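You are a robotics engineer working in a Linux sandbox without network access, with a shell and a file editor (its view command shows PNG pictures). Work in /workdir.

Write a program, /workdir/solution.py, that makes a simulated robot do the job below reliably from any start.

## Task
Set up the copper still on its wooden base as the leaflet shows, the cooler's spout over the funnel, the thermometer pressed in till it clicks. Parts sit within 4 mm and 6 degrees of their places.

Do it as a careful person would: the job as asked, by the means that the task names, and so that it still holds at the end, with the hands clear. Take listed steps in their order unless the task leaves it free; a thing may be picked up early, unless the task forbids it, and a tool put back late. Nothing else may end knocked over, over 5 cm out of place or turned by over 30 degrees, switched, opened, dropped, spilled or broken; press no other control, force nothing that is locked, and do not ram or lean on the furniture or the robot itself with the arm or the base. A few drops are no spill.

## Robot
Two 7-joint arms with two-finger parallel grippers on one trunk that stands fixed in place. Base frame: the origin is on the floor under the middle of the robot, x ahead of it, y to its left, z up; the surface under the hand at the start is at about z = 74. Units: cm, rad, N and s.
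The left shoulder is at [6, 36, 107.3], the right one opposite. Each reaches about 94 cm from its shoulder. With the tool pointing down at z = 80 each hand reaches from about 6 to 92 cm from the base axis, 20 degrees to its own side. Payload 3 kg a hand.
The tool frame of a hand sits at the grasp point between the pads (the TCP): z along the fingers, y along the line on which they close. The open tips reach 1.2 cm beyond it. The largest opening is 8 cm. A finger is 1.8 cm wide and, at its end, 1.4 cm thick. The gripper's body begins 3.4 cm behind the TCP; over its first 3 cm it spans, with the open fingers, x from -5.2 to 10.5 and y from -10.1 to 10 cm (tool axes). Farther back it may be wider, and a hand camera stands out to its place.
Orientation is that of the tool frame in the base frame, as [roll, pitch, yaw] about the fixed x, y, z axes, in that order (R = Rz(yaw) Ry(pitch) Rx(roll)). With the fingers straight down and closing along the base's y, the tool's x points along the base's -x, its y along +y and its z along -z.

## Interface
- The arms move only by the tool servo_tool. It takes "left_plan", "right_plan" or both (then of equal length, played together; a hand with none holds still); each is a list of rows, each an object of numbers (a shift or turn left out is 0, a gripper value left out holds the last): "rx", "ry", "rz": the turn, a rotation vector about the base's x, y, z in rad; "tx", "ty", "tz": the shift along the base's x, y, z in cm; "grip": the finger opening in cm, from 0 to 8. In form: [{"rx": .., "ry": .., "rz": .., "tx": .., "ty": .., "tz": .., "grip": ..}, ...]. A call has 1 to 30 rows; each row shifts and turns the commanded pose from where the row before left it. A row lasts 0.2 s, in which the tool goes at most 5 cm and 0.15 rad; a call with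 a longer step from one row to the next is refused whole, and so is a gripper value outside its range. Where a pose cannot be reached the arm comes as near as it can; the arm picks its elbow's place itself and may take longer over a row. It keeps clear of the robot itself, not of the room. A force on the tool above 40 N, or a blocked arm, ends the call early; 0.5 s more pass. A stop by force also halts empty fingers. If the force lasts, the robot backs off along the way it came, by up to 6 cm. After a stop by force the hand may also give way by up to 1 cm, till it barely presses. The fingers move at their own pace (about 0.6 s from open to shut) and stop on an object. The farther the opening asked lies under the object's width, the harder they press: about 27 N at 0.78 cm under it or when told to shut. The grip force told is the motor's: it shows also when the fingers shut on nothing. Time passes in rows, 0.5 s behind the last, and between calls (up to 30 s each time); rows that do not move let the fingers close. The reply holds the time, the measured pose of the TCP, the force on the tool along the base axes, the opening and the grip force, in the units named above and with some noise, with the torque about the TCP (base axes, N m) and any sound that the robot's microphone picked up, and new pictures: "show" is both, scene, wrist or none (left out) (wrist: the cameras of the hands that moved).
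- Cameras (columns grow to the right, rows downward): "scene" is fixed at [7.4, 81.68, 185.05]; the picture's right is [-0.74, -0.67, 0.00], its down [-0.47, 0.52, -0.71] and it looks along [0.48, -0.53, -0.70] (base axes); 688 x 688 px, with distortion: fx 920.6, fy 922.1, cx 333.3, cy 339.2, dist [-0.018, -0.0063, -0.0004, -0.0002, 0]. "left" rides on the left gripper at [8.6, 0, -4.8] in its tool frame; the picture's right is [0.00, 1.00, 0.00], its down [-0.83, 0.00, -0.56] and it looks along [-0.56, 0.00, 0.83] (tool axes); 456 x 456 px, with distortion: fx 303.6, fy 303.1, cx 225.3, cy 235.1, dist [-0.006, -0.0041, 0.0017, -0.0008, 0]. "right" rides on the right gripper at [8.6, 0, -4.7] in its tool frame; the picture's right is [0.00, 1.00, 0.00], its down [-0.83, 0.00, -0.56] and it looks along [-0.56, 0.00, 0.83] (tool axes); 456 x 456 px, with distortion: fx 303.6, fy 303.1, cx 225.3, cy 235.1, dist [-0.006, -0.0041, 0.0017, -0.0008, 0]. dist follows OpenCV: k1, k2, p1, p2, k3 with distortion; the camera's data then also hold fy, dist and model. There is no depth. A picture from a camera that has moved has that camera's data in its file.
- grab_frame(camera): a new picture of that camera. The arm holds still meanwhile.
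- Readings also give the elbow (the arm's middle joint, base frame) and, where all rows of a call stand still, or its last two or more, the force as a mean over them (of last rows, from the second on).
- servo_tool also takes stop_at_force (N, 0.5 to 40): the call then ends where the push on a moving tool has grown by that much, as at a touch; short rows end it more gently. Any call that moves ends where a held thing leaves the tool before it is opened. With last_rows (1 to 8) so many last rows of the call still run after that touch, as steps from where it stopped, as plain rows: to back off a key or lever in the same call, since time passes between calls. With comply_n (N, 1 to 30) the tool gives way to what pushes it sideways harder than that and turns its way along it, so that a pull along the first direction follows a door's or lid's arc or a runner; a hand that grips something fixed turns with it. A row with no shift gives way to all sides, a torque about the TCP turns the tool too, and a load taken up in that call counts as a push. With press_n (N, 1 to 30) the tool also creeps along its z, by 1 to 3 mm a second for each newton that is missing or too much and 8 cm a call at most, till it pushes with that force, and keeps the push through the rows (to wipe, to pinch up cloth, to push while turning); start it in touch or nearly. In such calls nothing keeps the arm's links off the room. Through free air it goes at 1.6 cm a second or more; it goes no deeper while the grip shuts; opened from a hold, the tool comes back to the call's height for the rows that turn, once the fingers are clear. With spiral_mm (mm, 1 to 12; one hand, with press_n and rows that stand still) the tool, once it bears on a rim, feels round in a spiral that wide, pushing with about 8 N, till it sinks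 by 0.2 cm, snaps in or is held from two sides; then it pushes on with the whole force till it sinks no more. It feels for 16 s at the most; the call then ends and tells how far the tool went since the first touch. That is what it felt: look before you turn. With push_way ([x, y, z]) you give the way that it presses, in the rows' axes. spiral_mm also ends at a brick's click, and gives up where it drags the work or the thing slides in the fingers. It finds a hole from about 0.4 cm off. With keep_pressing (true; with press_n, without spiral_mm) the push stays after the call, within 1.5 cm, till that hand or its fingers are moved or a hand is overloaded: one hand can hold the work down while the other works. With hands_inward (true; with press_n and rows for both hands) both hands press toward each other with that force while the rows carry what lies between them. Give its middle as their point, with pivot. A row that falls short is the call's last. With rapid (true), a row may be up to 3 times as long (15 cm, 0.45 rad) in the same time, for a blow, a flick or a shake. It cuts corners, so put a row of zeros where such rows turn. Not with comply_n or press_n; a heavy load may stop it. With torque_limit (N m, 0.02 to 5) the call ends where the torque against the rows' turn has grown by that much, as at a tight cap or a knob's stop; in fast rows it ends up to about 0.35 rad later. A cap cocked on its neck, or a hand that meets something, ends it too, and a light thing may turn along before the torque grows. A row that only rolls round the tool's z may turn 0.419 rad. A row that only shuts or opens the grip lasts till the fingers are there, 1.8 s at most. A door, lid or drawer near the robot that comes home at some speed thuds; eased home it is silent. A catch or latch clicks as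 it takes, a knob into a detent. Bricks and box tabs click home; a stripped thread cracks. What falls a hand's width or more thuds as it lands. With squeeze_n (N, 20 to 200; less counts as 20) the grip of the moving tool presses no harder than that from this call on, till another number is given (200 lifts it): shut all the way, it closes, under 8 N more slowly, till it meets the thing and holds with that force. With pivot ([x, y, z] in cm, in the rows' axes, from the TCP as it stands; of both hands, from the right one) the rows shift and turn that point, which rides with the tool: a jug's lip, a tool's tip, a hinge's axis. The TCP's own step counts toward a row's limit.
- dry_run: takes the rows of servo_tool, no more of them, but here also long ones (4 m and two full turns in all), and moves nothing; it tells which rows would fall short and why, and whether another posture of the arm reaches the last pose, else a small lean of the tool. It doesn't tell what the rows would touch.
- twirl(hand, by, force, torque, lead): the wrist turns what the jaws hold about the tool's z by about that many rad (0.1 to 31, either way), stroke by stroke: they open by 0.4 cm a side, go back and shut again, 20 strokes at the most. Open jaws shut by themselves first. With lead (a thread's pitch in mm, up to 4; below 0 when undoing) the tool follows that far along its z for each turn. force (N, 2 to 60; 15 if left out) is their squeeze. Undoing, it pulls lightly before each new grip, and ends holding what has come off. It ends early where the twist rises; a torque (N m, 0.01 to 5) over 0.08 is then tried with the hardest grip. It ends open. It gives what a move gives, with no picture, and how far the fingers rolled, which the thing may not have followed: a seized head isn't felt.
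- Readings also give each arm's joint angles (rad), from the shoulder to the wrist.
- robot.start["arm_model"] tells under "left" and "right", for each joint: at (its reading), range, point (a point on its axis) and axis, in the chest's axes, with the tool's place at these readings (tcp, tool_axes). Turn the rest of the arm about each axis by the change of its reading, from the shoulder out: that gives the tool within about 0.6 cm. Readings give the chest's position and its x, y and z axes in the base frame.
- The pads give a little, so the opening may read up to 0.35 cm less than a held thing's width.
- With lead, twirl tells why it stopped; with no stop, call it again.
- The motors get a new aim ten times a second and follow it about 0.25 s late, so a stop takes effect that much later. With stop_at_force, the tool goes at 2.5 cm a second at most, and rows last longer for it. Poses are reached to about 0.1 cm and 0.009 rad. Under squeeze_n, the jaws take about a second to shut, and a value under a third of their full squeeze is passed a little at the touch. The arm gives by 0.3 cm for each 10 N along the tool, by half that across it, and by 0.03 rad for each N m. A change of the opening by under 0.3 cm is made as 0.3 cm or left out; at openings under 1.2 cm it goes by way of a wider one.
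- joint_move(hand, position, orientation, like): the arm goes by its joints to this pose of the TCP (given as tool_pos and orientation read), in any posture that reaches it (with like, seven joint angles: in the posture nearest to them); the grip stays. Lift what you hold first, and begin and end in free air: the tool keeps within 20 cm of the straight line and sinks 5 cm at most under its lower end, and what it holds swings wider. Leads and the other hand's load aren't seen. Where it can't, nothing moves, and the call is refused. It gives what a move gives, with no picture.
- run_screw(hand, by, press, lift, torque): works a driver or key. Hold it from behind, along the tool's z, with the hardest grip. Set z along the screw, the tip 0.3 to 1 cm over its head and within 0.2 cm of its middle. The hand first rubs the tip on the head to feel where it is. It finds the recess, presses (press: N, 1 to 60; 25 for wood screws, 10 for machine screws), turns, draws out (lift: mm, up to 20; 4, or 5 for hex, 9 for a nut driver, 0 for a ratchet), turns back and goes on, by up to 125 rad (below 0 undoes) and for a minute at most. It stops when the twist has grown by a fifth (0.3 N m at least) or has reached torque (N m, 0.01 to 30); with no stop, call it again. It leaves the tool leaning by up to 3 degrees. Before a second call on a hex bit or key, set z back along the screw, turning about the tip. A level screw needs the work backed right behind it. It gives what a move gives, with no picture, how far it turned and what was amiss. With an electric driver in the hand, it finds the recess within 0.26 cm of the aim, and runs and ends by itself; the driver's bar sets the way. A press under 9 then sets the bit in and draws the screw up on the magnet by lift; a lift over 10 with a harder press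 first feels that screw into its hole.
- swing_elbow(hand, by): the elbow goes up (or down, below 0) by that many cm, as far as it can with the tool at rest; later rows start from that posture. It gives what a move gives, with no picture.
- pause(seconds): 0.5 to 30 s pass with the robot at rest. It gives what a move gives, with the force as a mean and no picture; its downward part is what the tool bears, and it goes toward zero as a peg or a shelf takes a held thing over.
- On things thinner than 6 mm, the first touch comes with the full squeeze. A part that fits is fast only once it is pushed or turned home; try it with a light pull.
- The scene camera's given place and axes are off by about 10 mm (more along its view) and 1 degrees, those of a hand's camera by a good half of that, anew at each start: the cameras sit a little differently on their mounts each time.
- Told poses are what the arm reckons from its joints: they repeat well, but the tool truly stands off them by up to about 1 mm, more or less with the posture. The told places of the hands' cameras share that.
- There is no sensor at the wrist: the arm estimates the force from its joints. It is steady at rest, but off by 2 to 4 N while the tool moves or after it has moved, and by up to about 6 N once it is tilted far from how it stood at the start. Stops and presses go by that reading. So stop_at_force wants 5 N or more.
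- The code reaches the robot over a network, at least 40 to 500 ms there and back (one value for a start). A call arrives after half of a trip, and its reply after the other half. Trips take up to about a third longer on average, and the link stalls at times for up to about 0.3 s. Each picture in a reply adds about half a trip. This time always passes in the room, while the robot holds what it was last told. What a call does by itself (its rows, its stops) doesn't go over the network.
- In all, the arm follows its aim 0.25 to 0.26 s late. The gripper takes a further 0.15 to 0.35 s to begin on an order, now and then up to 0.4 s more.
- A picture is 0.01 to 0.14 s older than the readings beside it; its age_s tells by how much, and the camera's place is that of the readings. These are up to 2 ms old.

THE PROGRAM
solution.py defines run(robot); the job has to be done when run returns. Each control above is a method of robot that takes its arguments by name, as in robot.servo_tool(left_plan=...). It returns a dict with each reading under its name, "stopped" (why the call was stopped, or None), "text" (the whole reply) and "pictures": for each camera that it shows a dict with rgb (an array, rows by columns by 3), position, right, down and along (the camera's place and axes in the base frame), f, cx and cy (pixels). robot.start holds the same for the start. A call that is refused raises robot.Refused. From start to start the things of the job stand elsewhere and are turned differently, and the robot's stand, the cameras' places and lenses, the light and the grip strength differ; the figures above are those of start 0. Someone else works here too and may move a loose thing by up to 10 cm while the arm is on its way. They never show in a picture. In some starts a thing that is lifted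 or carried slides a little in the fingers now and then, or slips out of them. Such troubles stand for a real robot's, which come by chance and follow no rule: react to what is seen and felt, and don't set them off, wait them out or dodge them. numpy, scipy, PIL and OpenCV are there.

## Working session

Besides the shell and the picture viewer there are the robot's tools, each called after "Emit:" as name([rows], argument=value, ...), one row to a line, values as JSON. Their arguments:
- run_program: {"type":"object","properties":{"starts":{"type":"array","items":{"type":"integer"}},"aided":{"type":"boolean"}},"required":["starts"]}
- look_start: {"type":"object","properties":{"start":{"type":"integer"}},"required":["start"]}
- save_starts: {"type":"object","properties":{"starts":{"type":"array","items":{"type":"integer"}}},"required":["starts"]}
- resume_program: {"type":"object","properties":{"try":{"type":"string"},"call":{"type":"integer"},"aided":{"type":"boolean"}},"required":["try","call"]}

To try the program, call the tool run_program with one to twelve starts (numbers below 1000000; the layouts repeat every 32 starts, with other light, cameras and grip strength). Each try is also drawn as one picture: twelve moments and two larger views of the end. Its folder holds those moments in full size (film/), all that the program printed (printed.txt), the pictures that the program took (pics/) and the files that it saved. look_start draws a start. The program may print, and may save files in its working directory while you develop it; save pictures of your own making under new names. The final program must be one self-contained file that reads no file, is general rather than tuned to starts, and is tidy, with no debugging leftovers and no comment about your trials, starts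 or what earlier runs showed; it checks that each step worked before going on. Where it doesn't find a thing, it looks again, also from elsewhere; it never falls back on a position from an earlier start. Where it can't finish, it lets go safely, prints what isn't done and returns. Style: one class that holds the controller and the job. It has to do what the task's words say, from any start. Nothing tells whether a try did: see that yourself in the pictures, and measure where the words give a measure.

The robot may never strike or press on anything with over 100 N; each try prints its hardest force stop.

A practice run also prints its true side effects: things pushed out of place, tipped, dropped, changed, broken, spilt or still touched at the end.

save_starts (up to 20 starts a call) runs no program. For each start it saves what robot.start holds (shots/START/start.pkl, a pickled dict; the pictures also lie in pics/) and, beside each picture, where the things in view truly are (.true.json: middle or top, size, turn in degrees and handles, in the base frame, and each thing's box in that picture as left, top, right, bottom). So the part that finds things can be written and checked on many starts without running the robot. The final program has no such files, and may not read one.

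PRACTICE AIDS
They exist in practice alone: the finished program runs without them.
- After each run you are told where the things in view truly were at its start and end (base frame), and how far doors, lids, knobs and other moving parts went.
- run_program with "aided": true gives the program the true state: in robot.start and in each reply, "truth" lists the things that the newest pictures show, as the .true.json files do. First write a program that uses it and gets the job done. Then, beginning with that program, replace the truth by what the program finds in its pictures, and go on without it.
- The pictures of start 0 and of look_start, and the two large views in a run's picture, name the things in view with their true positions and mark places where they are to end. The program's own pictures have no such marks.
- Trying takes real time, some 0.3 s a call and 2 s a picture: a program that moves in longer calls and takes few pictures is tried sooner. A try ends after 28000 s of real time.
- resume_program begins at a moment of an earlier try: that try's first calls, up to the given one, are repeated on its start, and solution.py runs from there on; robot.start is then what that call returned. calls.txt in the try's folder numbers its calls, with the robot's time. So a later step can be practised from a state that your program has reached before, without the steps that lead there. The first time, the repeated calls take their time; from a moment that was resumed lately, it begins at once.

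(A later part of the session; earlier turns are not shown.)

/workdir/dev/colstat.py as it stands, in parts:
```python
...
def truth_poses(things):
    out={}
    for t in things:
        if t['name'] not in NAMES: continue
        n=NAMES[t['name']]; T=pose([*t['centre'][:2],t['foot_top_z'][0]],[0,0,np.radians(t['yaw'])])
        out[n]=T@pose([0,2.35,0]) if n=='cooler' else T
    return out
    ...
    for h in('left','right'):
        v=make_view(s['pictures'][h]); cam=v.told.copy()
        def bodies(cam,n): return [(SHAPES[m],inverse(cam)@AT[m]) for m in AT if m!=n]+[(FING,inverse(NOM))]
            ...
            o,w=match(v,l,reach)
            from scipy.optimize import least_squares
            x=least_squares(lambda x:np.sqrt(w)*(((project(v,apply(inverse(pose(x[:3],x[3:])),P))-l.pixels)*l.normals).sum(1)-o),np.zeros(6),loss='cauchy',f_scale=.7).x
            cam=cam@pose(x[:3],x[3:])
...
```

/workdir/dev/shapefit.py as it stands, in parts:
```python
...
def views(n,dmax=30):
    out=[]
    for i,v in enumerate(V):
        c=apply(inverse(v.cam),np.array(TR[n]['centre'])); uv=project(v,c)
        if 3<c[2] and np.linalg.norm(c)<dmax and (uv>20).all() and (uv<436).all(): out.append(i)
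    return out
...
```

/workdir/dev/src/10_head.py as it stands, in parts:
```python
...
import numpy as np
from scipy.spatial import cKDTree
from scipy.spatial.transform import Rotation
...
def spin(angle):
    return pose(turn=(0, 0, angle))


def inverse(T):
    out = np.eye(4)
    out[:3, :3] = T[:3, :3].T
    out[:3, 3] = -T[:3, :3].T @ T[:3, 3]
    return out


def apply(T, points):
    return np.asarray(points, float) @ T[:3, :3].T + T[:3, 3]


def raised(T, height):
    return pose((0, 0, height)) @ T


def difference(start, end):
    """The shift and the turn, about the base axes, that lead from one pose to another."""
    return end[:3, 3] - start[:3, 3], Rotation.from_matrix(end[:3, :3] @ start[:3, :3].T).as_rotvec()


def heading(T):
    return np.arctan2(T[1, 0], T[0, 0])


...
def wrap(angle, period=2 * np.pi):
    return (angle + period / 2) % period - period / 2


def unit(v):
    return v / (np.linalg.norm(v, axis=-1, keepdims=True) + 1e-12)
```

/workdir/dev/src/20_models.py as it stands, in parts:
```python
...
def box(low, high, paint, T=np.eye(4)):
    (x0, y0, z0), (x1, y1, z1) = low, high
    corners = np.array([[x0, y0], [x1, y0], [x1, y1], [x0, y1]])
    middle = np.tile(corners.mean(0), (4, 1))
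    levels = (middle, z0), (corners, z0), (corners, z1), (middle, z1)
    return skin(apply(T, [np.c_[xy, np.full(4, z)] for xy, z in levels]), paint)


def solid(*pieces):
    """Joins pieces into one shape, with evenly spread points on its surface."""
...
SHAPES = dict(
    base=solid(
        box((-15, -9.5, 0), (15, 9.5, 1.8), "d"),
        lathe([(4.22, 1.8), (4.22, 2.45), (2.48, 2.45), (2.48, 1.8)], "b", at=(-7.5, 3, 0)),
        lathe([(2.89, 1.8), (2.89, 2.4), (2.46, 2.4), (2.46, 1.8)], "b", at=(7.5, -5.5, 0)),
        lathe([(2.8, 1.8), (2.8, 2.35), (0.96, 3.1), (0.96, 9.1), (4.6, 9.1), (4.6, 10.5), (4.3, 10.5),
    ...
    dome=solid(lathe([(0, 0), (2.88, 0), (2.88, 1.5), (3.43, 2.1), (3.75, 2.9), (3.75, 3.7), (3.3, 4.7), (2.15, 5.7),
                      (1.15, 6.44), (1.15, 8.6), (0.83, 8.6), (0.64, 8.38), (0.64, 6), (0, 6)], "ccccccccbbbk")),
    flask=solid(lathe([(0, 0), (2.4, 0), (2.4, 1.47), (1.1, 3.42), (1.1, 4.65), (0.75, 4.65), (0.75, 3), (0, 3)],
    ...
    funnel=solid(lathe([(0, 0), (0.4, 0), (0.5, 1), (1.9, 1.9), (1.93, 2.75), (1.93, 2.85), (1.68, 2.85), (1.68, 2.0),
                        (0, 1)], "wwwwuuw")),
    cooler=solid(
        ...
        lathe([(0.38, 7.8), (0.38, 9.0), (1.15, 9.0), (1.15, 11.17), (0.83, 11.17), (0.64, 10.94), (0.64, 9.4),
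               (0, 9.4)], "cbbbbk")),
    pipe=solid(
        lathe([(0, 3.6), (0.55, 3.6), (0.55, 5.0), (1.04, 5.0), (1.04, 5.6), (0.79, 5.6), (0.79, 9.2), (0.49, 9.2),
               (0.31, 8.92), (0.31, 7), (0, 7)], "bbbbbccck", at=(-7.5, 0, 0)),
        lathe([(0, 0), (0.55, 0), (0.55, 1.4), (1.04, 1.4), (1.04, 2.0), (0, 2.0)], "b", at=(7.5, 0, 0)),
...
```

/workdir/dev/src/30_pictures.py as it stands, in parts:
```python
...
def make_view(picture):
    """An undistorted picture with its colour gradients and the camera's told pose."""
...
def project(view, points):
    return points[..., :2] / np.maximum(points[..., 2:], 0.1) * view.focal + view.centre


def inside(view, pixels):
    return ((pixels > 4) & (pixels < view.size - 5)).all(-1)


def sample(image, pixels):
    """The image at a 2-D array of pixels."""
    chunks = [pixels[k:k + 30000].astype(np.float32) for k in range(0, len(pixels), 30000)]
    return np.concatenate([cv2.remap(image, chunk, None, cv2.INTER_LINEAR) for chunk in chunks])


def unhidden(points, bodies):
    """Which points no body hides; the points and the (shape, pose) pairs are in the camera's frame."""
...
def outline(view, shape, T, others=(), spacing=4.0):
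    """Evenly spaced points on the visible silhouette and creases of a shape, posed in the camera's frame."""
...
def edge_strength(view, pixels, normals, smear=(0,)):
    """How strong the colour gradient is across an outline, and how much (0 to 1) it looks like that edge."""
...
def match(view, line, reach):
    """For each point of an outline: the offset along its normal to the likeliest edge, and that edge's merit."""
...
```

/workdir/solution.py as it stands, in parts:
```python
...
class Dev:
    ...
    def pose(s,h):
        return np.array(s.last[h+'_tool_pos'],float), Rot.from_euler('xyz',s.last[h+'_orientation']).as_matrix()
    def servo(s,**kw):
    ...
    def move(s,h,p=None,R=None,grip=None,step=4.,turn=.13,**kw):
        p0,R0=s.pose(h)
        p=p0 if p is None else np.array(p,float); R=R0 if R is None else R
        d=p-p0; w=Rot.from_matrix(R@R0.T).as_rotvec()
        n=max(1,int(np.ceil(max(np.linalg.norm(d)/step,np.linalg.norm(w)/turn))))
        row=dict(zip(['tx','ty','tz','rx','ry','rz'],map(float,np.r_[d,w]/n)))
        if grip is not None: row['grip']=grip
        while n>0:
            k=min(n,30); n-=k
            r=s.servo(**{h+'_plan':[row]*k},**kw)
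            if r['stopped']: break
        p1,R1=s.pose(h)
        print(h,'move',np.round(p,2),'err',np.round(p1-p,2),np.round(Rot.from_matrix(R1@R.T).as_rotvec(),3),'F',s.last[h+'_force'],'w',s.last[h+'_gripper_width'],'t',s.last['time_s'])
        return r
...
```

```bash
cd /workdir/dev; python3 - <<'E'
s=open('src/20_models.py').read()
s=s.replace('"ccccccccbbbk"','"ccccccccbbbc"').replace('"cbbbbk"','"cbbbbc"').replace('"bbbbbccck"','"bbbbbc"').replace('"wwwwuuw"','"ssssuus"')
open('src/20_models.py','w').write(s)
E
cat > src/25_job.py <<'E'
# Mean and spread of (log red/green, log blue/green, log brightness) against the table top.
COLOURS = dict(
    b=((0.25, -0.63, -0.55), (0.09, 0.20, 0.55)), c=((0.52, -0.48, -0.75), (0.14, 0.22, 0.70)),
    d=((0.24, -0.24, -0.65), (0.05, 0.07, 0.45)), g=((-0.16, -0.31, -0.80), (0.06, 0.10, 0.50)),
    k=((0.00, 0.00, -1.25), (0.07, 0.09, 0.38)), o=((0.20, -0.34, -0.40), (0.05, 0.09, 0.45)),
    s=((0.00, -0.04, -0.30), (0.06, 0.10, 0.45)), t=((-0.27, -0.04, -0.05), (0.11, 0.07, 0.50)),
    u=((0.00, 0.27, -0.55), (0.07, 0.13, 0.50)), w=((-0.02, 0.01, 0.30), (0.05, 0.06, 0.30)),
)

# What stands in what at the start.
RACKS = dict(holder=dict(pipe=pose((0, 0, 1.6))),
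             block=dict(funnel=pose((2.7, 0, 1.9)), thermometer=pose((-2.7, 0, 0.88))))


def step(hand, on, seat, depth, grip, width, folds=0, wall=0.0):
    """One step of the leaflet: the part sits at `seat` in the frame of the part `on`, `depth` below where it
    first touches. It is held at the height `grip`, where it is `width` thick: across its axis, or by its wall
    at the radius `wall`. It fits in `folds` turns about its axis (0: in any)."""
    return Record(hand=hand, on=on, seat=pose(seat), depth=depth, grip=grip, width=width, folds=folds, wall=wall)


STEPS = dict(
    burner=step("left", "base", (-7.5, 3, 1.8), 0.65, 2.0, 4.8),
    stove=step("left", "base", (-7.5, 3, 1.8), 0.65, 5.6, 0.34, folds=6, wall=4.49),
    pot=step("left", "stove", (0, 0, 5.4), 0.8, 8.9, 4.96),
    sieve=step("left", "pot", (0, 0, 5.6), 4.2, 6.1, 1.2),
    dome=step("left", "pot", (0, 0, 8.6), 1.5, 7.9, 2.3),
    flask=step("left", "base", (7.5, -5.5, 1.8), 0.6, 4.6, 2.2),
    funnel=step("right", "flask", (0, 0, 3.4), 1.3, 2.85, 3.85),
    cooler=step("right", "base", (7.5, 3, 9.42), 1.1, 7.8, 0.25, folds=1, wall=3.87),
    coil=step("right", "cooler", (0, 0, 0.3), 8.2, 10.3, 2.3),
    pipe=step("right", "dome", (7.5, 0, 3.6), 1.4, 8.09, 1.14, folds=1),
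    thermometer=step("left", "pipe", (-7.5, 0, 7.1), 2.1, 4.0, 3.38),
)
KEYED = {"base": 1, "holder": 1, "block": 1, "pipe": 1, "cooler": 1, "stove": 6, "coil": 1}


# ---------------------------------------------------------------- the robot

DOWN = np.diag([-1.0, 1, -1, 1])
SHOULDERS = dict(left=np.array([6, 36, 107.3]), right=np.array([6, -36, 107.3]))
OTHER = dict(left="right", right="left")
UPPER_ARM, FOREARM, WRIST_OFFSET, WRIST_TO_TCP = 32.66, 39.28, 8.8, 20.7
FULL_STRETCH = 71.6
TABLE_HEIGHT = 74.0
WORK_AREA = (48, 104), (-48, 58)

FINGER = solid(box((-1.05, -0.05, -1.1), (1.05, 1.6, 1.35), "k"), box((-1.3, 0.6, -4), (1.3, 2.7, -0.3), "w"))
PALM = solid(box((-2.8, -10.3, -11), (2.8, 10.3, -3.4), "w"), box((-5.3, -5.3, -30), (5.3, 5.3, -11), "w"))

# Balls (x, y, z, radius) that cover the hand and, from its pad outward, a finger.
HAND_BALLS = np.array(
    [(x, y, -4.8, 1.35) for x in (-0.9, 0.9) for y in np.linspace(-8.8, 8.8, 13)]
    + [(0, y, -8, 2.9) for y in np.linspace(-7.4, 7.4, 7)]
    + [(-3.7, y, z, 1.6) for y in (-0.8, 0.8) for z in (-5, -7)]
    + [(9, 0, -5.6, 2.3), (6, 0, -8.2, 1.3), (0, 0, -14, 5.2), (0, 0, -20, 5.5), (0, 0, -26, 6)])
FINGER_BALLS = np.array([(-0.35, 0.7, 0.5, 0.72), (0.35, 0.7, 0.5, 0.72), (-0.35, 0.8, -0.6, 0.8),
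                         (0.35, 0.8, -0.6, 0.8), (0, 1.3, -2.2, 1.3)])


def finger_balls(opening):
    one = FINGER_BALLS + [0, opening / 2, 0, 0]
    return np.r_[one, one * [1, -1, 1, 1]]


def tool_pose(point, yaw=0.0, tilt=0.0):
    """Fingers down, leaning by `tilt` so that they point away along the direction `yaw`."""
    return pose(point, (0, 0, yaw)) @ pose(turn=(0, -tilt, 0)) @ DOWN


def posture(hand, tools):
    """For tool poses: the distance from shoulder to wrist, the wrist's roll, and how far it is bent back."""
    z = tools[..., :3, 2]
    flange = tools[..., :3, 3] - WRIST_TO_TCP * z - SHOULDERS[hand]
    outward = unit(flange * [1, 1, 0])
    forward = unit(outward - (outward * z).sum(-1, keepdims=True) * z)
    across = flange - (flange * z).sum(-1, keepdims=True) * z
    far = np.linalg.norm(flange, axis=-1, keepdims=True) > 70
    wrist = flange - WRIST_OFFSET * np.where(far, unit(across), forward)
    stretch = np.linalg.norm(wrist, axis=-1)
    roll = np.arctan2((forward * tools[..., :3, 1]).sum(-1), -(forward * tools[..., :3, 0]).sum(-1))
    opening = np.clip((FOREARM ** 2 + stretch ** 2 - UPPER_ARM ** 2) / (2 * FOREARM * stretch), -1, 1)
    slope = np.arccos(opening) - np.arcsin(wrist[..., 2] / stretch) + 0.21
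    return stretch, roll, slope - np.arctan2(-z[..., 2], (z * outward).sum(-1))


E
cat > src/40_class.py <<'E'
def paint_maps(view, white):
    """How much (0 to 1) each pixel looks like each paint, given the table's colour in this picture."""
    colour = np.log(cv2.GaussianBlur(view.rgb.astype(np.float32), (0, 0), 0.8) + 4) - white
    tone = np.dstack([colour[..., 0] - colour[..., 1], colour[..., 2] - colour[..., 1], colour.mean(-1)])
    return {paint: np.float32((1 + (((tone - mean) / spread) ** 2).sum(-1) / 8) ** -3)
            for paint, (mean, spread) in COLOURS.items()}


class StillBuilder:
    """The controller and the job."""

    def __init__(self, robot):
        self.robot = robot
        self.now = dict(robot.start)
        self.aim = {hand: self.tool(hand) for hand in OTHER}
        self.camera = {hand: inverse(self.tool(hand)) @ make_view(robot.start["pictures"][hand]).told
                       for hand in OTHER}
        self.mount = {hand: np.eye(4) for hand in OTHER}
        self.table = TABLE_HEIGHT
        self.at = {}
        self.held = None
        self.done = []

    # ------------------------------------------------------------ moving

    def tool(self, hand):
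        T = pose(self.now[hand + "_tool_pos"])
        T[:3, :3] = Rotation.from_euler("xyz", self.now[hand + "_orientation"]).as_matrix()
        return T

    def opening(self, hand):
        return self.now[hand + "_gripper_width"]

    def servo(self, hand, rows, **options):
        reply = self.robot.servo_tool(**{hand + "_plan": rows}, **options)
        self.now.update(reply)
        return reply["stopped"]

    def move(self, hand, *goals, stride=4.0, grip=None, **options):
        """Goes through the goals in straight lines; tells whether the hand got there."""
        rows = []
        for goal in goals:
            shift, turn = difference(self.aim[hand], goal)
            count = int(np.ceil(max(np.linalg.norm(shift) / stride, np.linalg.norm(turn) / 0.14, 0.01)))
            row = dict(zip(("tx", "ty", "tz", "rx", "ry", "rz"), map(float, np.r_[shift, turn] / count)))
            rows += [row] * count + [{}]
            self.aim[hand] = goal
        if grip is not None:
            rows[0] = dict(rows[0], grip=float(grip))
        stopped = None
        while rows and not stopped:
            stopped, rows = self.servo(hand, rows[:30], **options), rows[30:]
        shift, turn = difference(self.tool(hand), self.aim[hand])
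        arrived = not stopped and np.linalg.norm(shift) < 0.5 and np.linalg.norm(turn) < 0.05
        if not arrived:
            self.aim[hand] = self.tool(hand)
        if self.held:
            self.at[self.held.name] = self.tool(self.held.hand) @ self.held.grip
        return arrived

    def set_grip(self, hand, opening, **options):
        self.servo(hand, [{"grip": float(opening)}], **options)

    def reachable(self, hand, T, limit=FULL_STRETCH - 0.6):
        """The pose, drawn toward the shoulder as far as the arm's length asks for."""
        inward = pose(-0.3 * unit((T[:3, 3] - SHOULDERS[hand]) * [1, 1, 0]))
        for _ in range(100):
            if posture(hand, T)[0] < limit:
                break
            T = inward @ T
        return T

    def obstacles(self, but=()):
        points = [apply(T, SHAPES[name].spots) for name, T in self.at.items() if name not in but]
        return cKDTree(np.concatenate(points or [np.zeros((1, 3))]))

    @staticmethod
    def clearance(tools, balls, obstacles):
        """For each tool pose, the least distance (up to 3 cm) between its balls and the obstacles."""
        centres = np.einsum("nij,bj->nbi", tools[:, :3, :3], balls[:, :3]) + tools[:, None, :3, 3]
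        gaps = np.empty(centres.shape[:2])
        for radius in set(balls[:, 3]):
            alike = balls[:, 3] == radius
            gaps[:, alike] = obstacles.query(centres[:, alike], distance_upper_bound=radius + 3)[0] - radius
        return np.minimum(gaps.min(1), 3)

    def travel(self, hand, goal, grip=None):
        """Goes up, across and down to the goal, no higher than the hand and its load need to pass everything."""
        start = self.aim[hand]
        balls = np.r_[HAND_BALLS, finger_balls(self.opening(hand)), finger_balls(grip or self.opening(hand))]
        load = self.held if self.held and self.held.hand == hand else None
        if load:
            spots = apply(load.grip, SHAPES[load.name].spots[:300])
            balls = np.r_[balls, np.c_[spots, np.full(len(spots), 0.2)]]
        obstacles = self.obstacles(but=[load.name] if load else [])
        for level in np.arange(min(start[2, 3], goal[2, 3]), self.table + 48, 1.5):
            corners = [self.reachable(hand, raised(T, level - T[2, 3])) if level > T[2, 3] else T
                       for T in (start, goal)]
            shift, turn = difference(*corners)
            if np.linalg.norm(turn) > 2:
                corners.insert(1, self.reachable(hand, tool_pose(corners[0][:3, 3] + shift / 2, tilt=0.3)))
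            way = np.array([pose(a[:3, 3] + share * shift, share * turn) @ pose(-a[:3, 3]) @ a
                            for a, b in zip(corners, corners[1:]) for shift, turn in [difference(a, b)]
                            for share in np.linspace(0, 1, 30)])
            if self.clearance(way, balls, obstacles).min() > 1.6:
                break
        goals = [T for T in corners if T is not start and T is not goal] + [goal]
        return self.move(hand, *goals, stride=3.0 if load else 4.5, grip=grip)

    def park(self, hand):
        side = np.sign(SHOULDERS[hand][1])
        self.travel(hand, tool_pose((48, 42 * side, self.table + 30)), grip=8)

    def viewpoint(self, hand, point, distance, yaw, tilt):
        """The tool pose whose camera looks at the point from that distance."""
        T = tool_pose((0, 0, 0), yaw, tilt)
        return self.reachable(hand, pose(point - apply(T @ self.camera[hand], (0, 0, distance))) @ T)

    # ------------------------------------------------------------ seeing

    def look(self, hand):
        view = make_view(self.robot.grab_frame(camera=hand)["pictures"][hand])
        view.hand, view.paints = hand, None
        view.tool = view.told @ inverse(self.camera[hand])
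        view.robot = [(PALM, self.tool(OTHER[hand]))]
        for each, tool in ((hand, view.tool), (OTHER[hand], self.tool(OTHER[hand]))):
            view.robot += [(FINGER, tool @ spin(turn) @ pose((0, self.opening(each) / 2, 0))) for turn in (0, np.pi)]
        view.slack = np.eye(4)
        return view

    def from_camera(self, view):
        """What takes the base frame into the view's camera frame."""
        return inverse(view.told @ self.mount[view.hand] @ view.slack)

    def screens(self, view, but=()):
        """The bodies that may hide something in this view, in the camera's frame."""
        into = self.from_camera(view)
        things = [(SHAPES[name], T) for name, T in self.at.items() if name not in but]
        return [(shape, into @ T) for shape, T in view.robot + things]

    def trace(self, view, name, spacing=4.0):
        return outline(view, SHAPES[name], self.from_camera(view) @ self.at[name], self.screens(view, [name]), spacing)

    def paints(self, view):
        if view.paints is None:
            top = np.stack(np.meshgrid(*(np.arange(low + 6, high - 4, 1.5) for low, high in WORK_AREA), self.table), -1)
            top = apply(self.from_camera(view), top.reshape(-1, 3))
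            top = top[inside(view, project(view, top))]
            top = top[unhidden(top, self.screens(view))]
            image = np.log(view.rgb.astype(np.float32) + 4)
            colours = sample(image, project(view, top)[:, None])[:, 0] if len(top) > 20 else image.reshape(-1, 3)
            grey = np.ptp(colours, axis=1) < max(0.22, np.percentile(np.ptp(colours, axis=1), 10))
            view.paints = paint_maps(view, np.median(colours[grey], axis=0))
        return view.paints

    def evidence(self, views, name):
        """How well the views bear out a thing's pose: its share of outline on edges, the match of its colours,
        and the length of outline in view (in samples)."""
        hits, colours = [], []
        shape = SHAPES[name]
        for view in views:
            line = self.trace(view, name)
            if len(line.pixels) < 8:
                continue
            offset, merit = match(view, line, 1.5)
            hits.append((np.abs(offset) < 1.2) & (merit > 0.15))
            T = self.from_camera(view) @ self.at[name]
            spots = apply(T, shape.spots[:500])
            facing = (shape.spot_normals[:500] @ T[:3, :3].T * unit(spots)).sum(1) < -0.25
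            seen = np.flatnonzero(facing & inside(view, project(view, spots)))
            seen = seen[unhidden(spots[seen], self.screens(view))]
            for paint in set(shape.spot_paints[seen]):
                pixels = project(view, spots[seen[shape.spot_paints[seen] == paint]])
                colours.append(sample(self.paints(view)[paint], pixels[:, None])[:, 0])
        if not colours:
            return Record(edges=0.0, colour=0.0, count=0)
        hits = np.concatenate(hits)
        return Record(edges=hits.mean(), colour=np.concatenate(colours).mean(), count=len(hits))

    def scan(self, views, names, frame, *axes):
        """Moves the things together, on a grid of shifts and turns in `frame`, to where their outlines fit best."""
        grid = np.stack(np.meshgrid(*axes), -1).reshape(-1, 6)
        moves = np.tile(np.eye(4), (len(grid), 1, 1))
        moves[:, :3, :3], moves[:, :3, 3] = Rotation.from_rotvec(grid[:, 3:]).as_matrix(), grid[:, :3]
        moves = frame @ moves @ inverse(frame)
        score = -1e-3 * np.abs(grid).sum(1)
        for view in views:
            into = self.from_camera(view) @ moves
            for name in names:
                line = self.trace(view, name, spacing=7)
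                if len(line.points):
                    points = apply(self.at[name], line.points) @ into[:, :3, :3].transpose(0, 2, 1) + into[:, None, :3, 3]
                    score += edge_strength(view, project(view, points), line.normals[None])[1].sum(1)
        for name in names:
            self.at[name] = moves[score.argmax()] @ self.at[name]

    def fit(self, views, freedom, reaches=(3, 2, 1.5), mount=0.0):
        """Robust least squares of outlines against edges. `freedom` gives for each thing a frame and how far
        (six standard deviations) it may shift and turn in it; `mount` lets the camera's mounting change, too."""
        names, hand = list(freedom), views[0].hand
        spread = np.array([freedom[name][1] for name in names] + [[0.03] * 3 + [0.001] * 3] * len(views)
                          + [np.multiply(mount, [1, 1, 1, 0.02, 0.02, 0.02])]).ravel() + 1e-5
        before, mounted = {name: self.at[name] for name in names}, self.mount[hand]
        total = np.zeros(len(spread))
        for view in views:
            view.slack = np.eye(4)
        for reach in reaches:
            slopes, offsets, merits = [np.zeros((0, len(spread)))], [[]], [[]]
            for j, view in enumerate(views):
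                into = self.from_camera(view)
                for i, name in enumerate(names):
                    line = self.trace(view, name)
                    if len(line.points) < 5:
                        continue
                    points = apply(into @ self.at[name], line.points)
                    pull = line.normals * view.focal / points[:, 2:]
                    pull = np.c_[pull, -(pull * points[:, :2]).sum(1) / points[:, 2]]
                    frame = into @ freedom[name][0]
                    own = pull @ frame[:3, :3]
                    slope = np.zeros((len(points), len(spread) // 6, 6))
                    slope[:, i] = np.c_[own, np.cross(apply(inverse(frame), points), own)]
                    slope[:, len(names) + j] = slope[:, -1] = -np.c_[pull, np.cross(points, pull)]
                    slopes.append(slope.reshape(len(points), -1))
                    offset, merit = match(view, line, reach)
                    offsets.append(offset)
                    merits.append(merit)
            slope, offset, merit = np.concatenate(slopes) * spread, np.concatenate(offsets), np.concatenate(merits)
            change = np.zeros(len(spread))
            for _ in range(6):
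                weight = merit / (1 + ((offset - slope @ change) / (0.3 * reach)) ** 2)
                change = np.linalg.solve(slope.T * weight @ slope + np.eye(len(spread)),
                                         slope.T @ (weight * offset) - total / spread)
            total += change * spread
            steps = [pose(x[:3], x[3:]) for x in total.reshape(-1, 6)]
            for name, moved in zip(names, steps):
                self.at[name] = freedom[name][0] @ moved @ inverse(freedom[name][0]) @ before[name]
            for view, moved in zip(views, steps[len(names):]):
                view.slack = moved
            self.mount[hand] = mounted @ steps[-1]

    def standing(self, name, shift=1.0, rise=0.0):
        """The freedom of a thing that stands upright."""
        return pose(self.at[name][:3, 3]), (shift, shift, rise, 0, 0, 0.2 * (name in KEYED))

    def snap_to(self, views, names, span, pitch=0.2, turn=0.0):
        """Finds things that stand together within `span` and `turn` of where they are thought to be."""
        shifts = np.arange(-span, span + 1e-6, pitch)
        turns = np.arange(-turn, turn + 1e-6, pitch / SHAPES[names[0]].radius) if turn else 0
        self.scan(views, names, pose(self.at[names[0]][:3, 3]), shifts, shifts, 0, 0, 0, turns)
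        self.fit(views, {name: self.standing(name) for name in names})

    def candidates(self, views, members, level, yaws, count):
        """The places on a level where the colours of the views suit a group of (name, relative pose) best."""
        pitch = 1.4 if SHAPES[members[0][0]].radius > 8 else 0.9
        grid = np.stack(np.meshgrid(*(np.arange(low, high, pitch) for low, high in WORK_AREA), level), -1).reshape(-1, 3)
        probes = [(paint, apply(T, shape.spots[chosen]), shape.spot_normals[chosen] @ T[:3, :3].T)
                  for name, T in members for shape in [SHAPES[name]] for paint in sorted(set(shape.spot_paints))
                  for chosen in [np.flatnonzero((shape.spot_paints == paint) & (shape.spot_normals[:, 2] > -0.3))[:24]]
                  if len(chosen) > 5]
        score, seen = np.zeros((2, len(yaws), len(grid)))
        for view in views:
            into = self.from_camera(view)
            places = apply(into, grid)
            near = np.flatnonzero(inside(view, project(view, places)))
            near = near[unhidden(places[near], self.screens(view)[:len(view.robot)])]
            for k, yaw in enumerate(yaws if len(near) else ()):
                turn = (into @ spin(yaw))[:3, :3]
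                for paint, spots, normals in probes:
                    pixels = project(view, np.float32(places[near, None] + spots @ turn.T))
                    weight = np.maximum(-unit(places[near]) @ turn @ normals.T, 0) * inside(view, pixels)
                    share = 0.2 if paint in "sw" else 1.0
                    score[k, near] += share * (sample(self.paints(view)[paint], pixels) * weight).sum(1)
                    seen[k, near] += share * weight.sum(1)
        score /= seen + 2
        others = self.obstacles(but=[name for name, _ in members])
        score[:, others.query(grid + [0, 0, 1.2], distance_upper_bound=1)[0] < 1] = 0
        found = []
        for _ in range(count):
            k, best = np.unravel_index(score.argmax(), score.shape)
            found.append(pose(grid[best], (0, 0, yaws[k])))
            alike = np.abs(wrap(yaws - yaws[k])) < 0.5
            score[np.ix_(alike, np.linalg.norm(grid - grid[best], axis=1) < 2.5)] = -1
        return found

    def search(self, views, name):
        """Looks for a thing, with what it holds, all over the table; tells whether it was found."""
        members = [(name, np.eye(4))] + [item for item in RACKS.get(name, {}).items() if item[0] not in self.done]
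        names = [each for each, _ in members]
        for each in names:
            self.at.pop(each, None)
        swept = name in ("base", "holder", "block", "cooler")
        yaws = np.arange(-np.pi, np.pi, 0.13) if swept else np.zeros(1)
        best, places = 0, {}
        for T in self.candidates(views, members, self.table, yaws, count=5):
            self.at.update({each: T @ relative for each, relative in members})
            self.snap_to(views, names, span=1.5, pitch=0.25, turn=0.1 * swept)
            proof = [self.evidence(views, each) for each in names]
            score = np.mean([p.edges * min(p.colour, 0.4) / 0.4 * min(p.count / 40, 1) for p in proof])
            if score > best:
                best, places = score, {each: self.at[each] for each in names}
        for each in names:
            del self.at[each]
        self.score = best
        if best > 0.3:
            self.at.update(places)
        return best > 0.3

E
cat > build.sh <<'E'
#!/bin/bash
cd /workdir/dev
cat src/*.py > still.py
if [ -n "$1" ]; then cat still.py devwrap.py $1 > ../solution.py; else cp still.py ../solution.py; fi
E
chmod +x build.sh; cat src/*.py > still.py
cat > t_search.py <<'E'
from still import *
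from colstat import truth_poses
import pickle,json,sys,time
CAMS=pickle.load(open('cams.pkl','rb'))
class Fake:
    def __init__(s,start): s.start=start
    def grab_frame(s,camera): return dict(pictures=s.start['pictures'])
for i in eval(sys.argv[1]):
    st=pickle.load(open(f'/workdir/shots/{i}/start.pkl','rb')); AT=truth_poses(json.load(open(f'/workdir/shots/{i}/pics/000_scene.true.json'))['things'])
    b=StillBuilder(Fake(st)); V=[]
    for h in OTHER:
        v=b.look(h)
        if (i,h) in CAMS: b.mount[h]=inverse(v.told)@CAMS[i,h]; V.append(v)
    out=[];t=time.time()
    for n in ['base','pot','cooler','stove','holder','block','dome','coil','burner','sieve','flask']:
        ok=b.search(V,n)
        e=np.linalg.norm(b.at[n][:3,3]-AT[n][:3,3]) if ok else -1
        out.append(f"{n} {b.score:.2f}"+('' if 0<=e<.4 else f' [ERR {e:.1f}]'))
    print(i,round(time.time()-t),', '.join(out),flush=True)
E
OMP_NUM_THREADS=1 python3 t_search.py "range(0,12)"
```

```text
0 9 base 0.77, pot 0.86, cooler 0.32 [ERR 68.0], stove 0.55, holder 0.84, block 0.88, dome 0.52 [ERR 78.6], coil 0.58, burner 0.74, sieve 0.77, flask 0.67
1 9 base 0.69, pot 0.68, cooler 0.22 [ERR -1.0], stove 0.58, holder 0.68, block 0.63, dome 0.82, coil 0.47, burner 0.77, sieve 0.91, flask 0.71
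2 9 base 0.77, pot 0.72, cooler 0.28 [ERR -1.0], stove 0.58, holder 0.85, block 0.78, dome 0.76, coil 0.57, burner 0.53, sieve 0.43 [ERR 0.5], flask 0.73
3 9 base 0.83, pot 0.86, cooler 0.17 [ERR -1.0], stove 0.20 [ERR -1.0], holder 0.82, block 0.51, dome 0.34 [ERR 75.1], coil 0.56, burner 0.75, sieve 0.68, flask 0.75
4 9 base 0.76, pot 0.84, cooler 0.80, stove 0.68, holder 0.80, block 0.37 [ERR 2.7], dome 0.79, coil 0.60, burner 0.75, sieve 0.72, flask 0.71
5 8 base 0.78, pot 0.82, cooler 0.27 [ERR -1.0], stove 0.57, holder 0.79, block 0.66, dome 0.88, coil 0.49, burner 0.76, sieve 0.80, flask 0.83
6 8 base 0.75, pot 0.82, cooler 0.19 [ERR -1.0], stove 0.58, holder 0.58 [ERR 0.6], block 0.63, dome 0.83, coil 0.59, burner 0.83, sieve 0.83, flask 0.58
7 8 base 0.72, pot 0.83, cooler 0.27 [ERR -1.0], stove 0.58, holder 0.86, block 0.79, dome 0.85, coil 0.58, burner 0.79, sieve 0.78, flask 0.80
8 8 base 0.71, pot 0.80, cooler 0.36 [ERR 62.7], stove 0.22 [ERR -1.0], holder 0.73, block 0.80, dome 0.89, coil 0.56, burner 0.82, sieve 0.73, flask 0.78
9 8 base 0.85, pot 0.73, cooler 0.16 [ERR -1.0], stove 0.57, holder 0.80, block 0.79, dome 0.82, coil 0.64 [ERR 0.4], burner 0.78, sieve 0.86, flask 0.84
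10 8 base 0.78, pot 0.81, cooler 0.24 [ERR -1.0], stove 0.55, holder 0.83, block 0.52, dome 0.82, coil 0.59, burner 0.78, sieve 0.75, flask 0.61
11 8 base 0.78, pot 0.84, cooler 0.18 [ERR -1.0], stove 0.53, holder 0.77, block 0.41 [ERR 5.3], dome 0.82, coil 0.57, burner 0.81, sieve 0.84, flask 0.69
```

```bash
cd /workdir/dev; python3 - <<'E'
s=open('src/40_class.py').read()
old=s[s.index("                    pixels = project(view, np.float32(places[near, None]"):s.index("        score /= seen + 2")]
new='''                    facing = -unit(places[near]) @ turn @ normals.T
                    for gap, weight in ((0, np.maximum(facing, 0)), (1.2, -1.0 * (np.abs(facing) < 0.35))):
                        pixels = project(view, np.float32(places[near, None] + (spots + gap * normals) @ turn.T))
                        weight = weight * inside(view, pixels) * (0.2 if paint in "sw" else 1)
                        score[k, near] += (sample(self.paints(view)[paint], pixels) * weight).sum(1)
                        seen[k, near] += np.maximum(weight, 0).sum(1)
'''
s=s.replace(old,new)
s=s.replace('''        swept = name in ("base", "holder", "block", "cooler")''','''        swept = name in ("base", *RACKS)''')
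s=s.replace('''            proof = [self.evidence(views, each) for each in names]
''','''            for each in names:
                self.find_turn(views, each)
            proof = [self.evidence(views, each) for each in names]
''')
s=s.replace('''    def candidates(''','''    def find_turn(self, views, name):
        """Finds which way a round thing with a spout, posts or a winding is turned."""
        if name not in ("cooler", "stove", "coil"):
            return
        start, scores = self.at[name], {}
        for turn in np.arange(0, 2 * np.pi / KEYED[name], 0.07):
            scores[turn] = 0
            for view in views:
                line = outline(view, SHAPES[name], self.from_camera(view) @ start @ spin(turn), spacing=2.5)
                if len(line.pixels):
                    scores[turn] += (edge_strength(view, line.pixels[None], line.normals[None])[1] - 0.2).sum()
        self.at[name] = start @ spin(max(scores, key=scores.get))
        self.fit(views, {name: self.standing(name)})

    def candidates(''')
open('src/40_class.py','w').write(s)
s=open('src/10_head.py').read()
s=s.replace("from scipy.spatial import cKDTree","from scipy.optimize import least_squares\nfrom scipy.spatial import cKDTree")
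open('src/10_head.py','w').write(s)
E
cat > src/50_survey.py <<'E'
    # ------------------------------------------------------------ getting to know the table

    def bearing(self, hand, point):
        way = np.asarray(point)[:2] - SHOULDERS[hand][:2]
        return np.arctan2(way[1], way[0])

    def overview(self, hand, y, yaw=0.0, x=73):
        self.travel(hand, self.viewpoint(hand, np.array([x, y, self.table]), 42, yaw, 0))
        return self.look(hand)

    def calibrate(self, hand, first):
        """Finds how the camera sits on its hand from several views of the base; returns those views."""
        views, seen, base = [first], [], self.at["base"]
        middle = apply(base, (0, 1, 3))
        for yaw, tilt in ((-0.6, 0.0), (0.1, 0.45), (0.75, 0.05), (0.0, -0.3)):
            yaw = self.bearing(hand, middle) + yaw * np.sign(SHOULDERS[hand][1])
            self.travel(hand, self.viewpoint(hand, middle, 30, yaw, tilt))
            views.append(self.look(hand))
        for view in views:
            self.at["base"], span = base, np.arange(-2.4, 2.5, 0.3)
            self.scan([view], ["base"], base, span, span, (-1.2, -0.6, 0, 0.6, 1.2), 0, 0, (-0.02, 0, 0.02))
            self.fit([view], {"base": (base, (1, 1, 1, 0.02, 0.02, 0.05))}, reaches=(5, 3, 2))
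            if self.evidence([view], "base").edges > 0.45:
                points = self.trace(view, "base", spacing=40).points
                seen.append((view, points, project(view, apply(self.from_camera(view) @ self.at["base"], points))))

        def unpack(x):
            return pose(x[:3], x[3:6]), pose(x[6:9] + [*base[:2, 3], self.table], (0, 0, heading(base) + x[9]))

        def errors(x):
            mount, T = unpack(x)
            return np.concatenate([(project(view, apply(inverse(view.told @ mount) @ T, points)) - pixels).ravel()
                                   for view, points, pixels in seen] + [x * [1, 1, 1, 50, 50, 50, 0, 0, 10, 0]])

        self.at["base"] = base
        if len(seen) < 4:
            return None
        self.mount[hand], self.at["base"] = unpack(least_squares(errors, np.zeros(10), loss="soft_l1").x)
        views = [view for view, _, _ in seen]
        self.fit(views, {"base": self.standing("base", rise=0.05)}, reaches=(3, 2, 1.5, 1.5), mount=0.3)
        return views if min(self.evidence([view], "base").edges for view in views) > 0.4 else None

    def survey(self):
        """Calibrates both cameras and finds everything."""
        views = []
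        for hand in OTHER:
            self.park(hand)
        for hand, y in (("right", -15), ("left", 24)):
            for shift in (0, 8, -8, 16):
                first = self.overview(hand, y + shift * np.sign(-y))
                found = self.search([first], "base") and self.calibrate(hand, first)
                if found:
                    break
            else:
                return False
            views += found + [self.overview(hand, y + 14 * np.sign(y))]
            self.park(hand)
        self.table = self.at["base"][2, 3]
        self.views = views
        return True

E
cat > src/90_run.py <<'E'

def run(robot):
    StillBuilder(robot).run()
E
cat > devwrap.py <<'E'


import pickle as _pk, time as _tm
np.set_printoptions(suppress=True, precision=2, linewidth=200)
_NAMES={'still base':'base','spirit burner':'burner','stove ring':'stove','copper pot':'pot','rosemary sieve':'sieve','copper dome':'dome','small flask':'flask','small funnel':'funnel','copper cooler':'cooler','copper coil':'coil','swan neck pipe':'pipe','thermometer':'thermometer','pipe holder':'holder','drilled block':'block'}
class Spy:
    """records calls"""
    def __init__(s, robot): s._r=robot; s.start=robot.start; s.calls=[]; s.Refused=robot.Refused; s.truth=robot.start.get('truth')
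    def __getattr__(s, name):
        f=getattr(s._r,name)
        def call(**kw):
            r=f(**kw); s.calls.append((name,kw,r)); s.truth=r.get('truth',s.truth)
            if r.get('stopped'): print('   [call %d] STOP'%len(s.calls),r['stopped'])
            extra=[k for k in r if not k.startswith(('left_','right_','chest','left joints','right joints')) and k not in('stopped','text','time_s','pictures','truth','taken')]
            if extra: print('   [call %d]'%len(s.calls),{k:r[k] for k in extra})
            return r
        return call
    def dump(s, **extra):
        st={k:v for k,v in s.start.items()}
        _pk.dump(dict(start=st,calls=s.calls,**extra),open('log.pkl','wb'))
E
cat > x_survey.py <<'E'
def run(robot):
    spy=Spy(robot); b=StillBuilder(spy); t=_tm.process_time()
    try:
        print(b.survey(),'cpu',round(_tm.process_time()-t))
        for h in OTHER: print(h,b.mount[h][:3,3],np.degrees(difference(np.eye(4),b.mount[h])[1]))
        print(b.at['base'][:3,3],np.degrees(heading(b.at['base'])))
    finally: spy.dump(mount=b.mount,at=b.at)
E
./build.sh x_survey.py
```

```text
(no output)
```

Emit:
run_program(starts=[3,9,25,15,28,14])

```text
start 3: the program ran to its end; ended at 44 s after 28 calls; force stops 0; side effects: none; picture: runs/007_start3/film.png
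truly, at the start (base frame, cm): still base middle [78.5, 4.3, 79.2], turned -90.0 degrees; spirit burner middle [60.4, 28.3, 75.9], turned -73.0 degrees; stove ring middle [72.1, 28.9, 77.1], turned -97.0 degrees; copper pot middle [93.6, 28.4, 78.9], turned -78.0 degrees; rosemary sieve middle [60.5, 39.5, 77.4], turned -93.0 degrees; copper dome middle [77.4, 43.0, 78.3], turned -110.0 degrees; small flask middle [59.3, 12.1, 76.3], turned -110.0 degrees; small funnel middle [62.4, -2.0, 77.3], turned -107.0 degrees; copper cooler middle [81.7, -18.7, 78.2], turned -73.0 degrees; copper coil middle [82.7, -31.9, 79.6], turned -63.0 degrees; swan neck pipe middle [67.0, -26.0, 80.2], turned -76.0 degrees; thermometer middle [63.9, 3.2, 77.1], turned -107.0 degrees; pipe holder middle [67.0, -26.0, 77.3], turned -76.0 degrees; drilled block middle [63.2, 0.6, 75.5], turned -107.0 degrees
truly, at the end (base frame, cm): still base middle [78.5, 4.3, 79.2], turned -90.0 degrees; spirit burner middle [60.4, 28.3, 75.9], turned -73.0 degrees; stove ring middle [72.1, 28.9, 77.1], turned -97.0 degrees; copper pot middle [93.6, 28.4, 78.9], turned -78.0 degrees; rosemary sieve middle [60.5, 39.5, 77.4], turned -93.0 degrees; copper dome middle [77.4, 43.0, 78.3], turned -110.0 degrees; small flask middle [59.3, 12.1, 76.3], turned -110.0 degrees; copper cooler middle [81.7, -18.7, 78.2], turned -73.0 degrees; copper coil middle [82.7, -31.9, 79.6], turned -63.0 degrees; swan neck pipe middle [67.0, -26.0, 80.2], turned -76.0 degrees; pipe holder middle [67.0, -26.0, 77.3], turned -76.0 degrees
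True cpu 6
left [-0.35  0.05 -1.07] [ 0.15 -0.18 -0.14]
right [0.53 0.12 0.04] [ 0.3  -0.2   0.79]
[78.52  4.35 74.2 ] -89.63467489748885

start 9: the program ran to its end; ended at 42 s after 28 calls; force stops 0; side effects: none; picture: runs/007_start9/film.png
truly, at the start (base frame, cm): still base middle [76.3, 5.5, 79.2], turned -97.0 degrees; spirit burner middle [57.0, 23.6, 75.9], turned -93.0 degrees; stove ring middle [71.0, 29.0, 77.1], turned -90.0 degrees; copper pot middle [84.0, 29.5, 78.9], turned -90.0 degrees; rosemary sieve middle [60.0, 34.2, 77.4], turned -78.0 degrees; copper dome middle [73.7, 46.0, 78.3], turned -81.0 degrees; small flask middle [58.7, 7.4, 76.3], turned -103.0 degrees; small funnel middle [57.1, -9.2, 77.3], turned -94.0 degrees; copper cooler middle [82.8, -18.7, 78.2], turned -85.0 degrees; copper coil middle [86.3, -30.2, 79.6], turned -103.0 degrees; swan neck pipe middle [68.2, -25.0, 80.2], turned -101.0 degrees; thermometer middle [57.4, -3.9, 77.1], turned -94.0 degrees; drilled block middle [57.2, -6.5, 75.5], turned -94.0 degrees; pipe holder middle [68.2, -25.0, 77.3], turned -101.0 degrees
truly, at the end (base frame, cm): still base middle [76.3, 5.5, 79.2], turned -97.0 degrees; spirit burner middle [57.0, 23.6, 75.9], turned -93.0 degrees; stove ring middle [71.0, 29.0, 77.1], turned -90.0 degrees; copper pot middle [84.0, 29.5, 78.9], turned -90.0 degrees; rosemary sieve middle [60.0, 34.2, 77.4], turned -78.0 degrees; copper dome middle [73.7, 46.0, 78.3], turned -81.0 degrees; small flask middle [58.7, 7.4, 76.3], turned -103.0 degrees; small funnel middle [57.1, -9.2, 77.3], turned -94.0 degrees; copper cooler middle [82.8, -18.7, 78.2], turned -85.0 degrees; copper coil middle [86.3, -30.2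, 79.6], turned -103.0 degrees; swan neck pipe middle [68.2, -25.0, 80.2], turned -101.0 degrees; thermometer middle [57.4, -3.9, 77.1], turned -94.0 degrees; pipe holder middle [68.2, -25.0, 77.3], turned -101.0 degrees
True cpu 6
left [-0.37  0.68 -0.02] [-0.4   0.01  0.13]
right [0.14 0.01 1.83] [-0.32 -0.3   0.29]
[76.29  5.56 74.2 ] -97.25303954447885

start 25: the program ran to its end; ended at 40 s after 28 calls; force stops 0; side effects: none; picture: runs/007_start25/film.png
truly, at the start (base frame, cm): still base middle [79.0, 4.8, 79.2], turned -93.0 degrees; spirit burner middle [61.1, 26.4, 75.9], turned -74.0 degrees; stove ring middle [71.2, 28.6, 77.1], turned -89.0 degrees; copper pot middle [84.0, 28.5, 78.9], turned -91.0 degrees; rosemary sieve middle [61.6, 39.0, 77.4], turned -108.0 degrees; copper dome middle [71.4, 40.0, 78.3], turned -72.0 degrees; small flask middle [62.5, 2.6, 76.3], turned -74.0 degrees; small funnel middle [61.2, -10.4, 77.3], turned -81.0 degrees; copper cooler middle [81.5, -19.2, 78.2], turned -81.0 degrees; copper coil middle [84.5, -32.8, 79.6], turned -74.0 degrees; swan neck pipe middle [68.9, -28.6, 80.2], turned -90.0 degrees; thermometer middle [60.4, -5.0, 77.1], turned -81.0 degrees; pipe holder middle [68.9, -28.6, 77.3], turned -90.0 degrees; drilled block middle [60.8, -7.7, 75.5], turned -81.0 degrees
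truly, at the end (base frame, cm): still base middle [79.0, 4.8, 79.2], turned -93.0 degrees; spirit burner middle [61.1, 26.4, 75.9], turned -74.0 degrees; stove ring middle [71.2, 28.6, 77.1], turned -89.0 degrees; copper pot middle [84.0, 28.5, 78.9], turned -91.0 degrees; rosemary sieve middle [61.6, 39.0, 77.4], turned -108.0 degrees; copper dome middle [71.4, 40.0, 78.3], turned -72.0 degrees; small flask middle [62.5, 2.6, 76.3], turned -74.0 degrees; small funnel middle [61.2, -10.4, 77.3], turned -81.0 degrees; copper cooler middle [81.5, -19.2, 78.2], turned -81.0 degrees; copper coil middle [84.5, -32.8, 79.6], turned -74.0 degrees; swan neck pipe middle [68.9, -28.6, 80.2], turned -90.0 degrees; thermometer middle [60.4, -5.0, 77.1], turned -81.0 degrees; pipe holder middle [68.9, -28.6, 77.3], turned -90.0 degrees
True cpu 6
left [ 0.23 -0.12 -0.28] [0.03 0.6  0.01]
right [-0.35  0.13 -0.82] [ 0.5  -0.63 -0.26]
[78.93  4.86 74.16] -92.83157677048519

start 15: the program ran to its end; ended at 47 s after 30 calls; force stops 0; side effects: none; picture: runs/007_start15/film.png
truly, at the start (base frame, cm): still base middle [74.1, 5.2, 79.2], turned -94.0 degrees; spirit burner middle [56.6, 26.6, 75.9], turned -89.0 degrees; stove ring middle [72.9, 30.8, 77.1], turned -83.0 degrees; copper pot middle [93.7, 22.5, 78.9], turned -85.0 degrees; rosemary sieve middle [72.9, 42.3, 77.4], turned -71.0 degrees; copper dome middle [87.1, 43.6, 78.3], turned -114.0 degrees; small flask middle [57.6, 13.8, 76.3], turned -108.0 degrees; small funnel middle [58.4, -2.7, 77.3], turned -79.0 degrees; copper cooler middle [81.0, -18.5, 78.2], turned -73.0 degrees; copper coil middle [83.4, -32.3, 79.6], turned -81.0 degrees; swan neck pipe middle [64.5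, -23.7, 80.2], turned -102.0 degrees; thermometer middle [57.3, 2.5, 77.1], turned -79.0 degrees; pipe holder middle [64.5, -23.7, 77.3], turned -102.0 degrees; drilled block middle [57.8, -0.1, 75.5], turned -79.0 degrees
truly, at the end (base frame, cm): still base middle [74.1, 5.2, 79.2], turned -94.0 degrees; spirit burner middle [56.6, 26.6, 75.9], turned -89.0 degrees; stove ring middle [72.9, 30.8, 77.1], turned -83.0 degrees; copper pot middle [93.7, 22.5, 78.9], turned -85.0 degrees; rosemary sieve middle [72.9, 42.3, 77.4], turned -71.0 degrees; copper dome middle [87.1, 43.6, 78.3], turned -114.0 degrees; small flask middle [57.6, 13.8, 76.3], turned -108.0 degrees; copper cooler middle [81.0, -18.5, 78.2], turned -73.0 degrees; copper coil middle [83.4, -32.3, 79.6], turned -81.0 degrees; swan neck pipe middle [64.5, -23.7, 80.2], turned -102.0 degrees; pipe holder middle [64.5, -23.7, 77.3], turned -102.0 degrees
True cpu 7
left [ 0.27  0.19 -1.  ] [-0.05  0.04 -0.42]
right [-0.24  0.77  0.42] [ 0.53 -0.19 -0.55]
[74.17  5.23 74.05] -93.96235571085113

start 28: the program ran to its end; ended at 48 s after 28 calls; force stops 0; side effects: none; picture: runs/007_start28/film.png
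truly, at the start (base frame, cm): still base middle [79.6, 4.6, 79.2], turned -86.0 degrees; spirit burner middle [60.7, 29.3, 75.9], turned -86.0 degrees; stove ring middle [71.0, 29.0, 77.1], turned -90.0 degrees; copper pot middle [83.3, 28.3, 78.9], turned -95.0 degrees; rosemary sieve middle [58.6, 38.9, 77.4], turned -80.0 degrees; copper dome middle [67.9, 44.6, 78.3], turned -78.0 degrees; small flask middle [58.6, 13.0, 76.3], turned -62.0 degrees; small funnel middle [62.9, -6.4, 77.3], turned -72.0 degrees; copper cooler middle [78.5, -18.5, 78.2], turned -73.0 degrees; copper coil middle [78.3, -34.8, 79.6], turned -122.0 degrees; swan neck pipe middle [60.7, -21.5, 80.2], turned -93.0 degrees; thermometer middle [61.3, -1.3, 77.1], turned -72.0 degrees; pipe holder middle [60.7, -21.5, 77.3], turned -93.0 degrees; drilled block middle [62.1, -3.9, 75.5], turned -72.0 degrees
truly, at the end (base frame, cm): still base middle [79.6, 4.6, 79.2], turned -86.0 degrees; spirit burner middle [60.7, 29.3, 75.9], turned -86.0 degrees; stove ring middle [71.0, 29.0, 77.1], turned -90.0 degrees; copper pot middle [83.3, 28.3, 78.9], turned -95.0 degrees; rosemary sieve middle [58.6, 38.9, 77.4], turned -80.0 degrees; copper dome middle [67.9, 44.6, 78.3], turned -78.0 degrees; small flask middle [58.6, 13.0, 76.3], turned -62.0 degrees; small funnel middle [62.9, -6.4, 77.3], turned -72.0 degrees; copper cooler middle [78.5, -18.5, 78.2], turned -73.0 degrees; copper coil middle [78.3, -34.8, 79.6], turned -122.0 degrees; swan neck pipe middle [60.7, -21.5, 80.2], turned -93.0 degrees; thermometer middle [61.3, -1.3, 77.1], turned -72.0 degrees; pipe holder middle [60.7, -21.5, 77.3], turned -93.0 degrees
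True cpu 6
left [-0.12  0.58 -0.28] [ 0.32  0.44 -0.13]
right [ 0.01 -0.06 -0.44] [-0.03 -0.6  -0.52]
[79.6   4.62 74.16] -85.59302977454132

start 14: the program ran to its end; ended at 51 s after 34 calls; force stops 0; side effects: none; picture: runs/007_start14/film.png
truly, at the start (base frame, cm): still base middle [74.4, 4.4, 79.2], turned -87.0 degrees; spirit burner middle [60.6, 27.6, 75.9], turned -93.0 degrees; stove ring middle [72.1, 26.8, 77.1], turned -90.0 degrees; copper pot middle [84.6, 28.1, 78.9], turned -97.0 degrees; rosemary sieve middle [65.8, 38.0, 77.4], turned -81.0 degrees; copper dome middle [80.3, 45.6, 78.3], turned -80.0 degrees; small flask middle [59.6, 9.8, 76.3], turned -94.0 degrees; small funnel middle [56.8, -2.3, 77.3], turned -100.0 degrees; copper cooler middle [78.6, -18.7, 78.2], turned -79.0 degrees; copper coil middle [78.4, -33.0, 79.6], turned -87.0 degrees; swan neck pipe middle [64.9, -22.8, 80.2], turned -87.0 degrees; thermometer middle [57.7, 3.0, 77.1], turned -100.0 degrees; pipe holder middle [64.9, -22.8, 77.3], turned -87.0 degrees; drilled block middle [57.3, 0.4, 75.5], turned -100.0 degrees
truly, at the end (base frame, cm): still base middle [74.4, 4.4, 79.2], turned -87.0 degrees; spirit burner middle [60.6, 27.6, 75.9], turned -93.0 degrees; stove ring middle [72.1, 26.8, 77.1], turned -90.0 degrees; copper pot middle [84.6, 28.1, 78.9], turned -97.0 degrees; rosemary sieve middle [65.8, 38.0, 77.4], turned -81.0 degrees; copper dome middle [80.3, 45.6, 78.3], turned -80.0 degrees; small flask middle [59.6, 9.8, 76.3], turned -94.0 degrees; small funnel middle [56.8, -2.3, 77.3], turned -100.0 degrees; copper cooler middle [78.6, -18.7, 78.2], turned -79.0 degrees; copper coil middle [78.4, -33.0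, 79.6], turned -87.0 degrees; swan neck pipe middle [64.9, -22.8, 80.2], turned -87.0 degrees; thermometer middle [57.7, 3.0, 77.1], turned -100.0 degrees; pipe holder middle [64.9, -22.8, 77.3], turned -87.0 degrees
True cpu 10
left [0.56 0.1  0.4 ] [ 0.13  0.87 -0.05]
right [-0.18  0.21  0.19] [-0.1  -0.16 -0.43]
[74.36  4.46 74.01] -87.44356821212627
```

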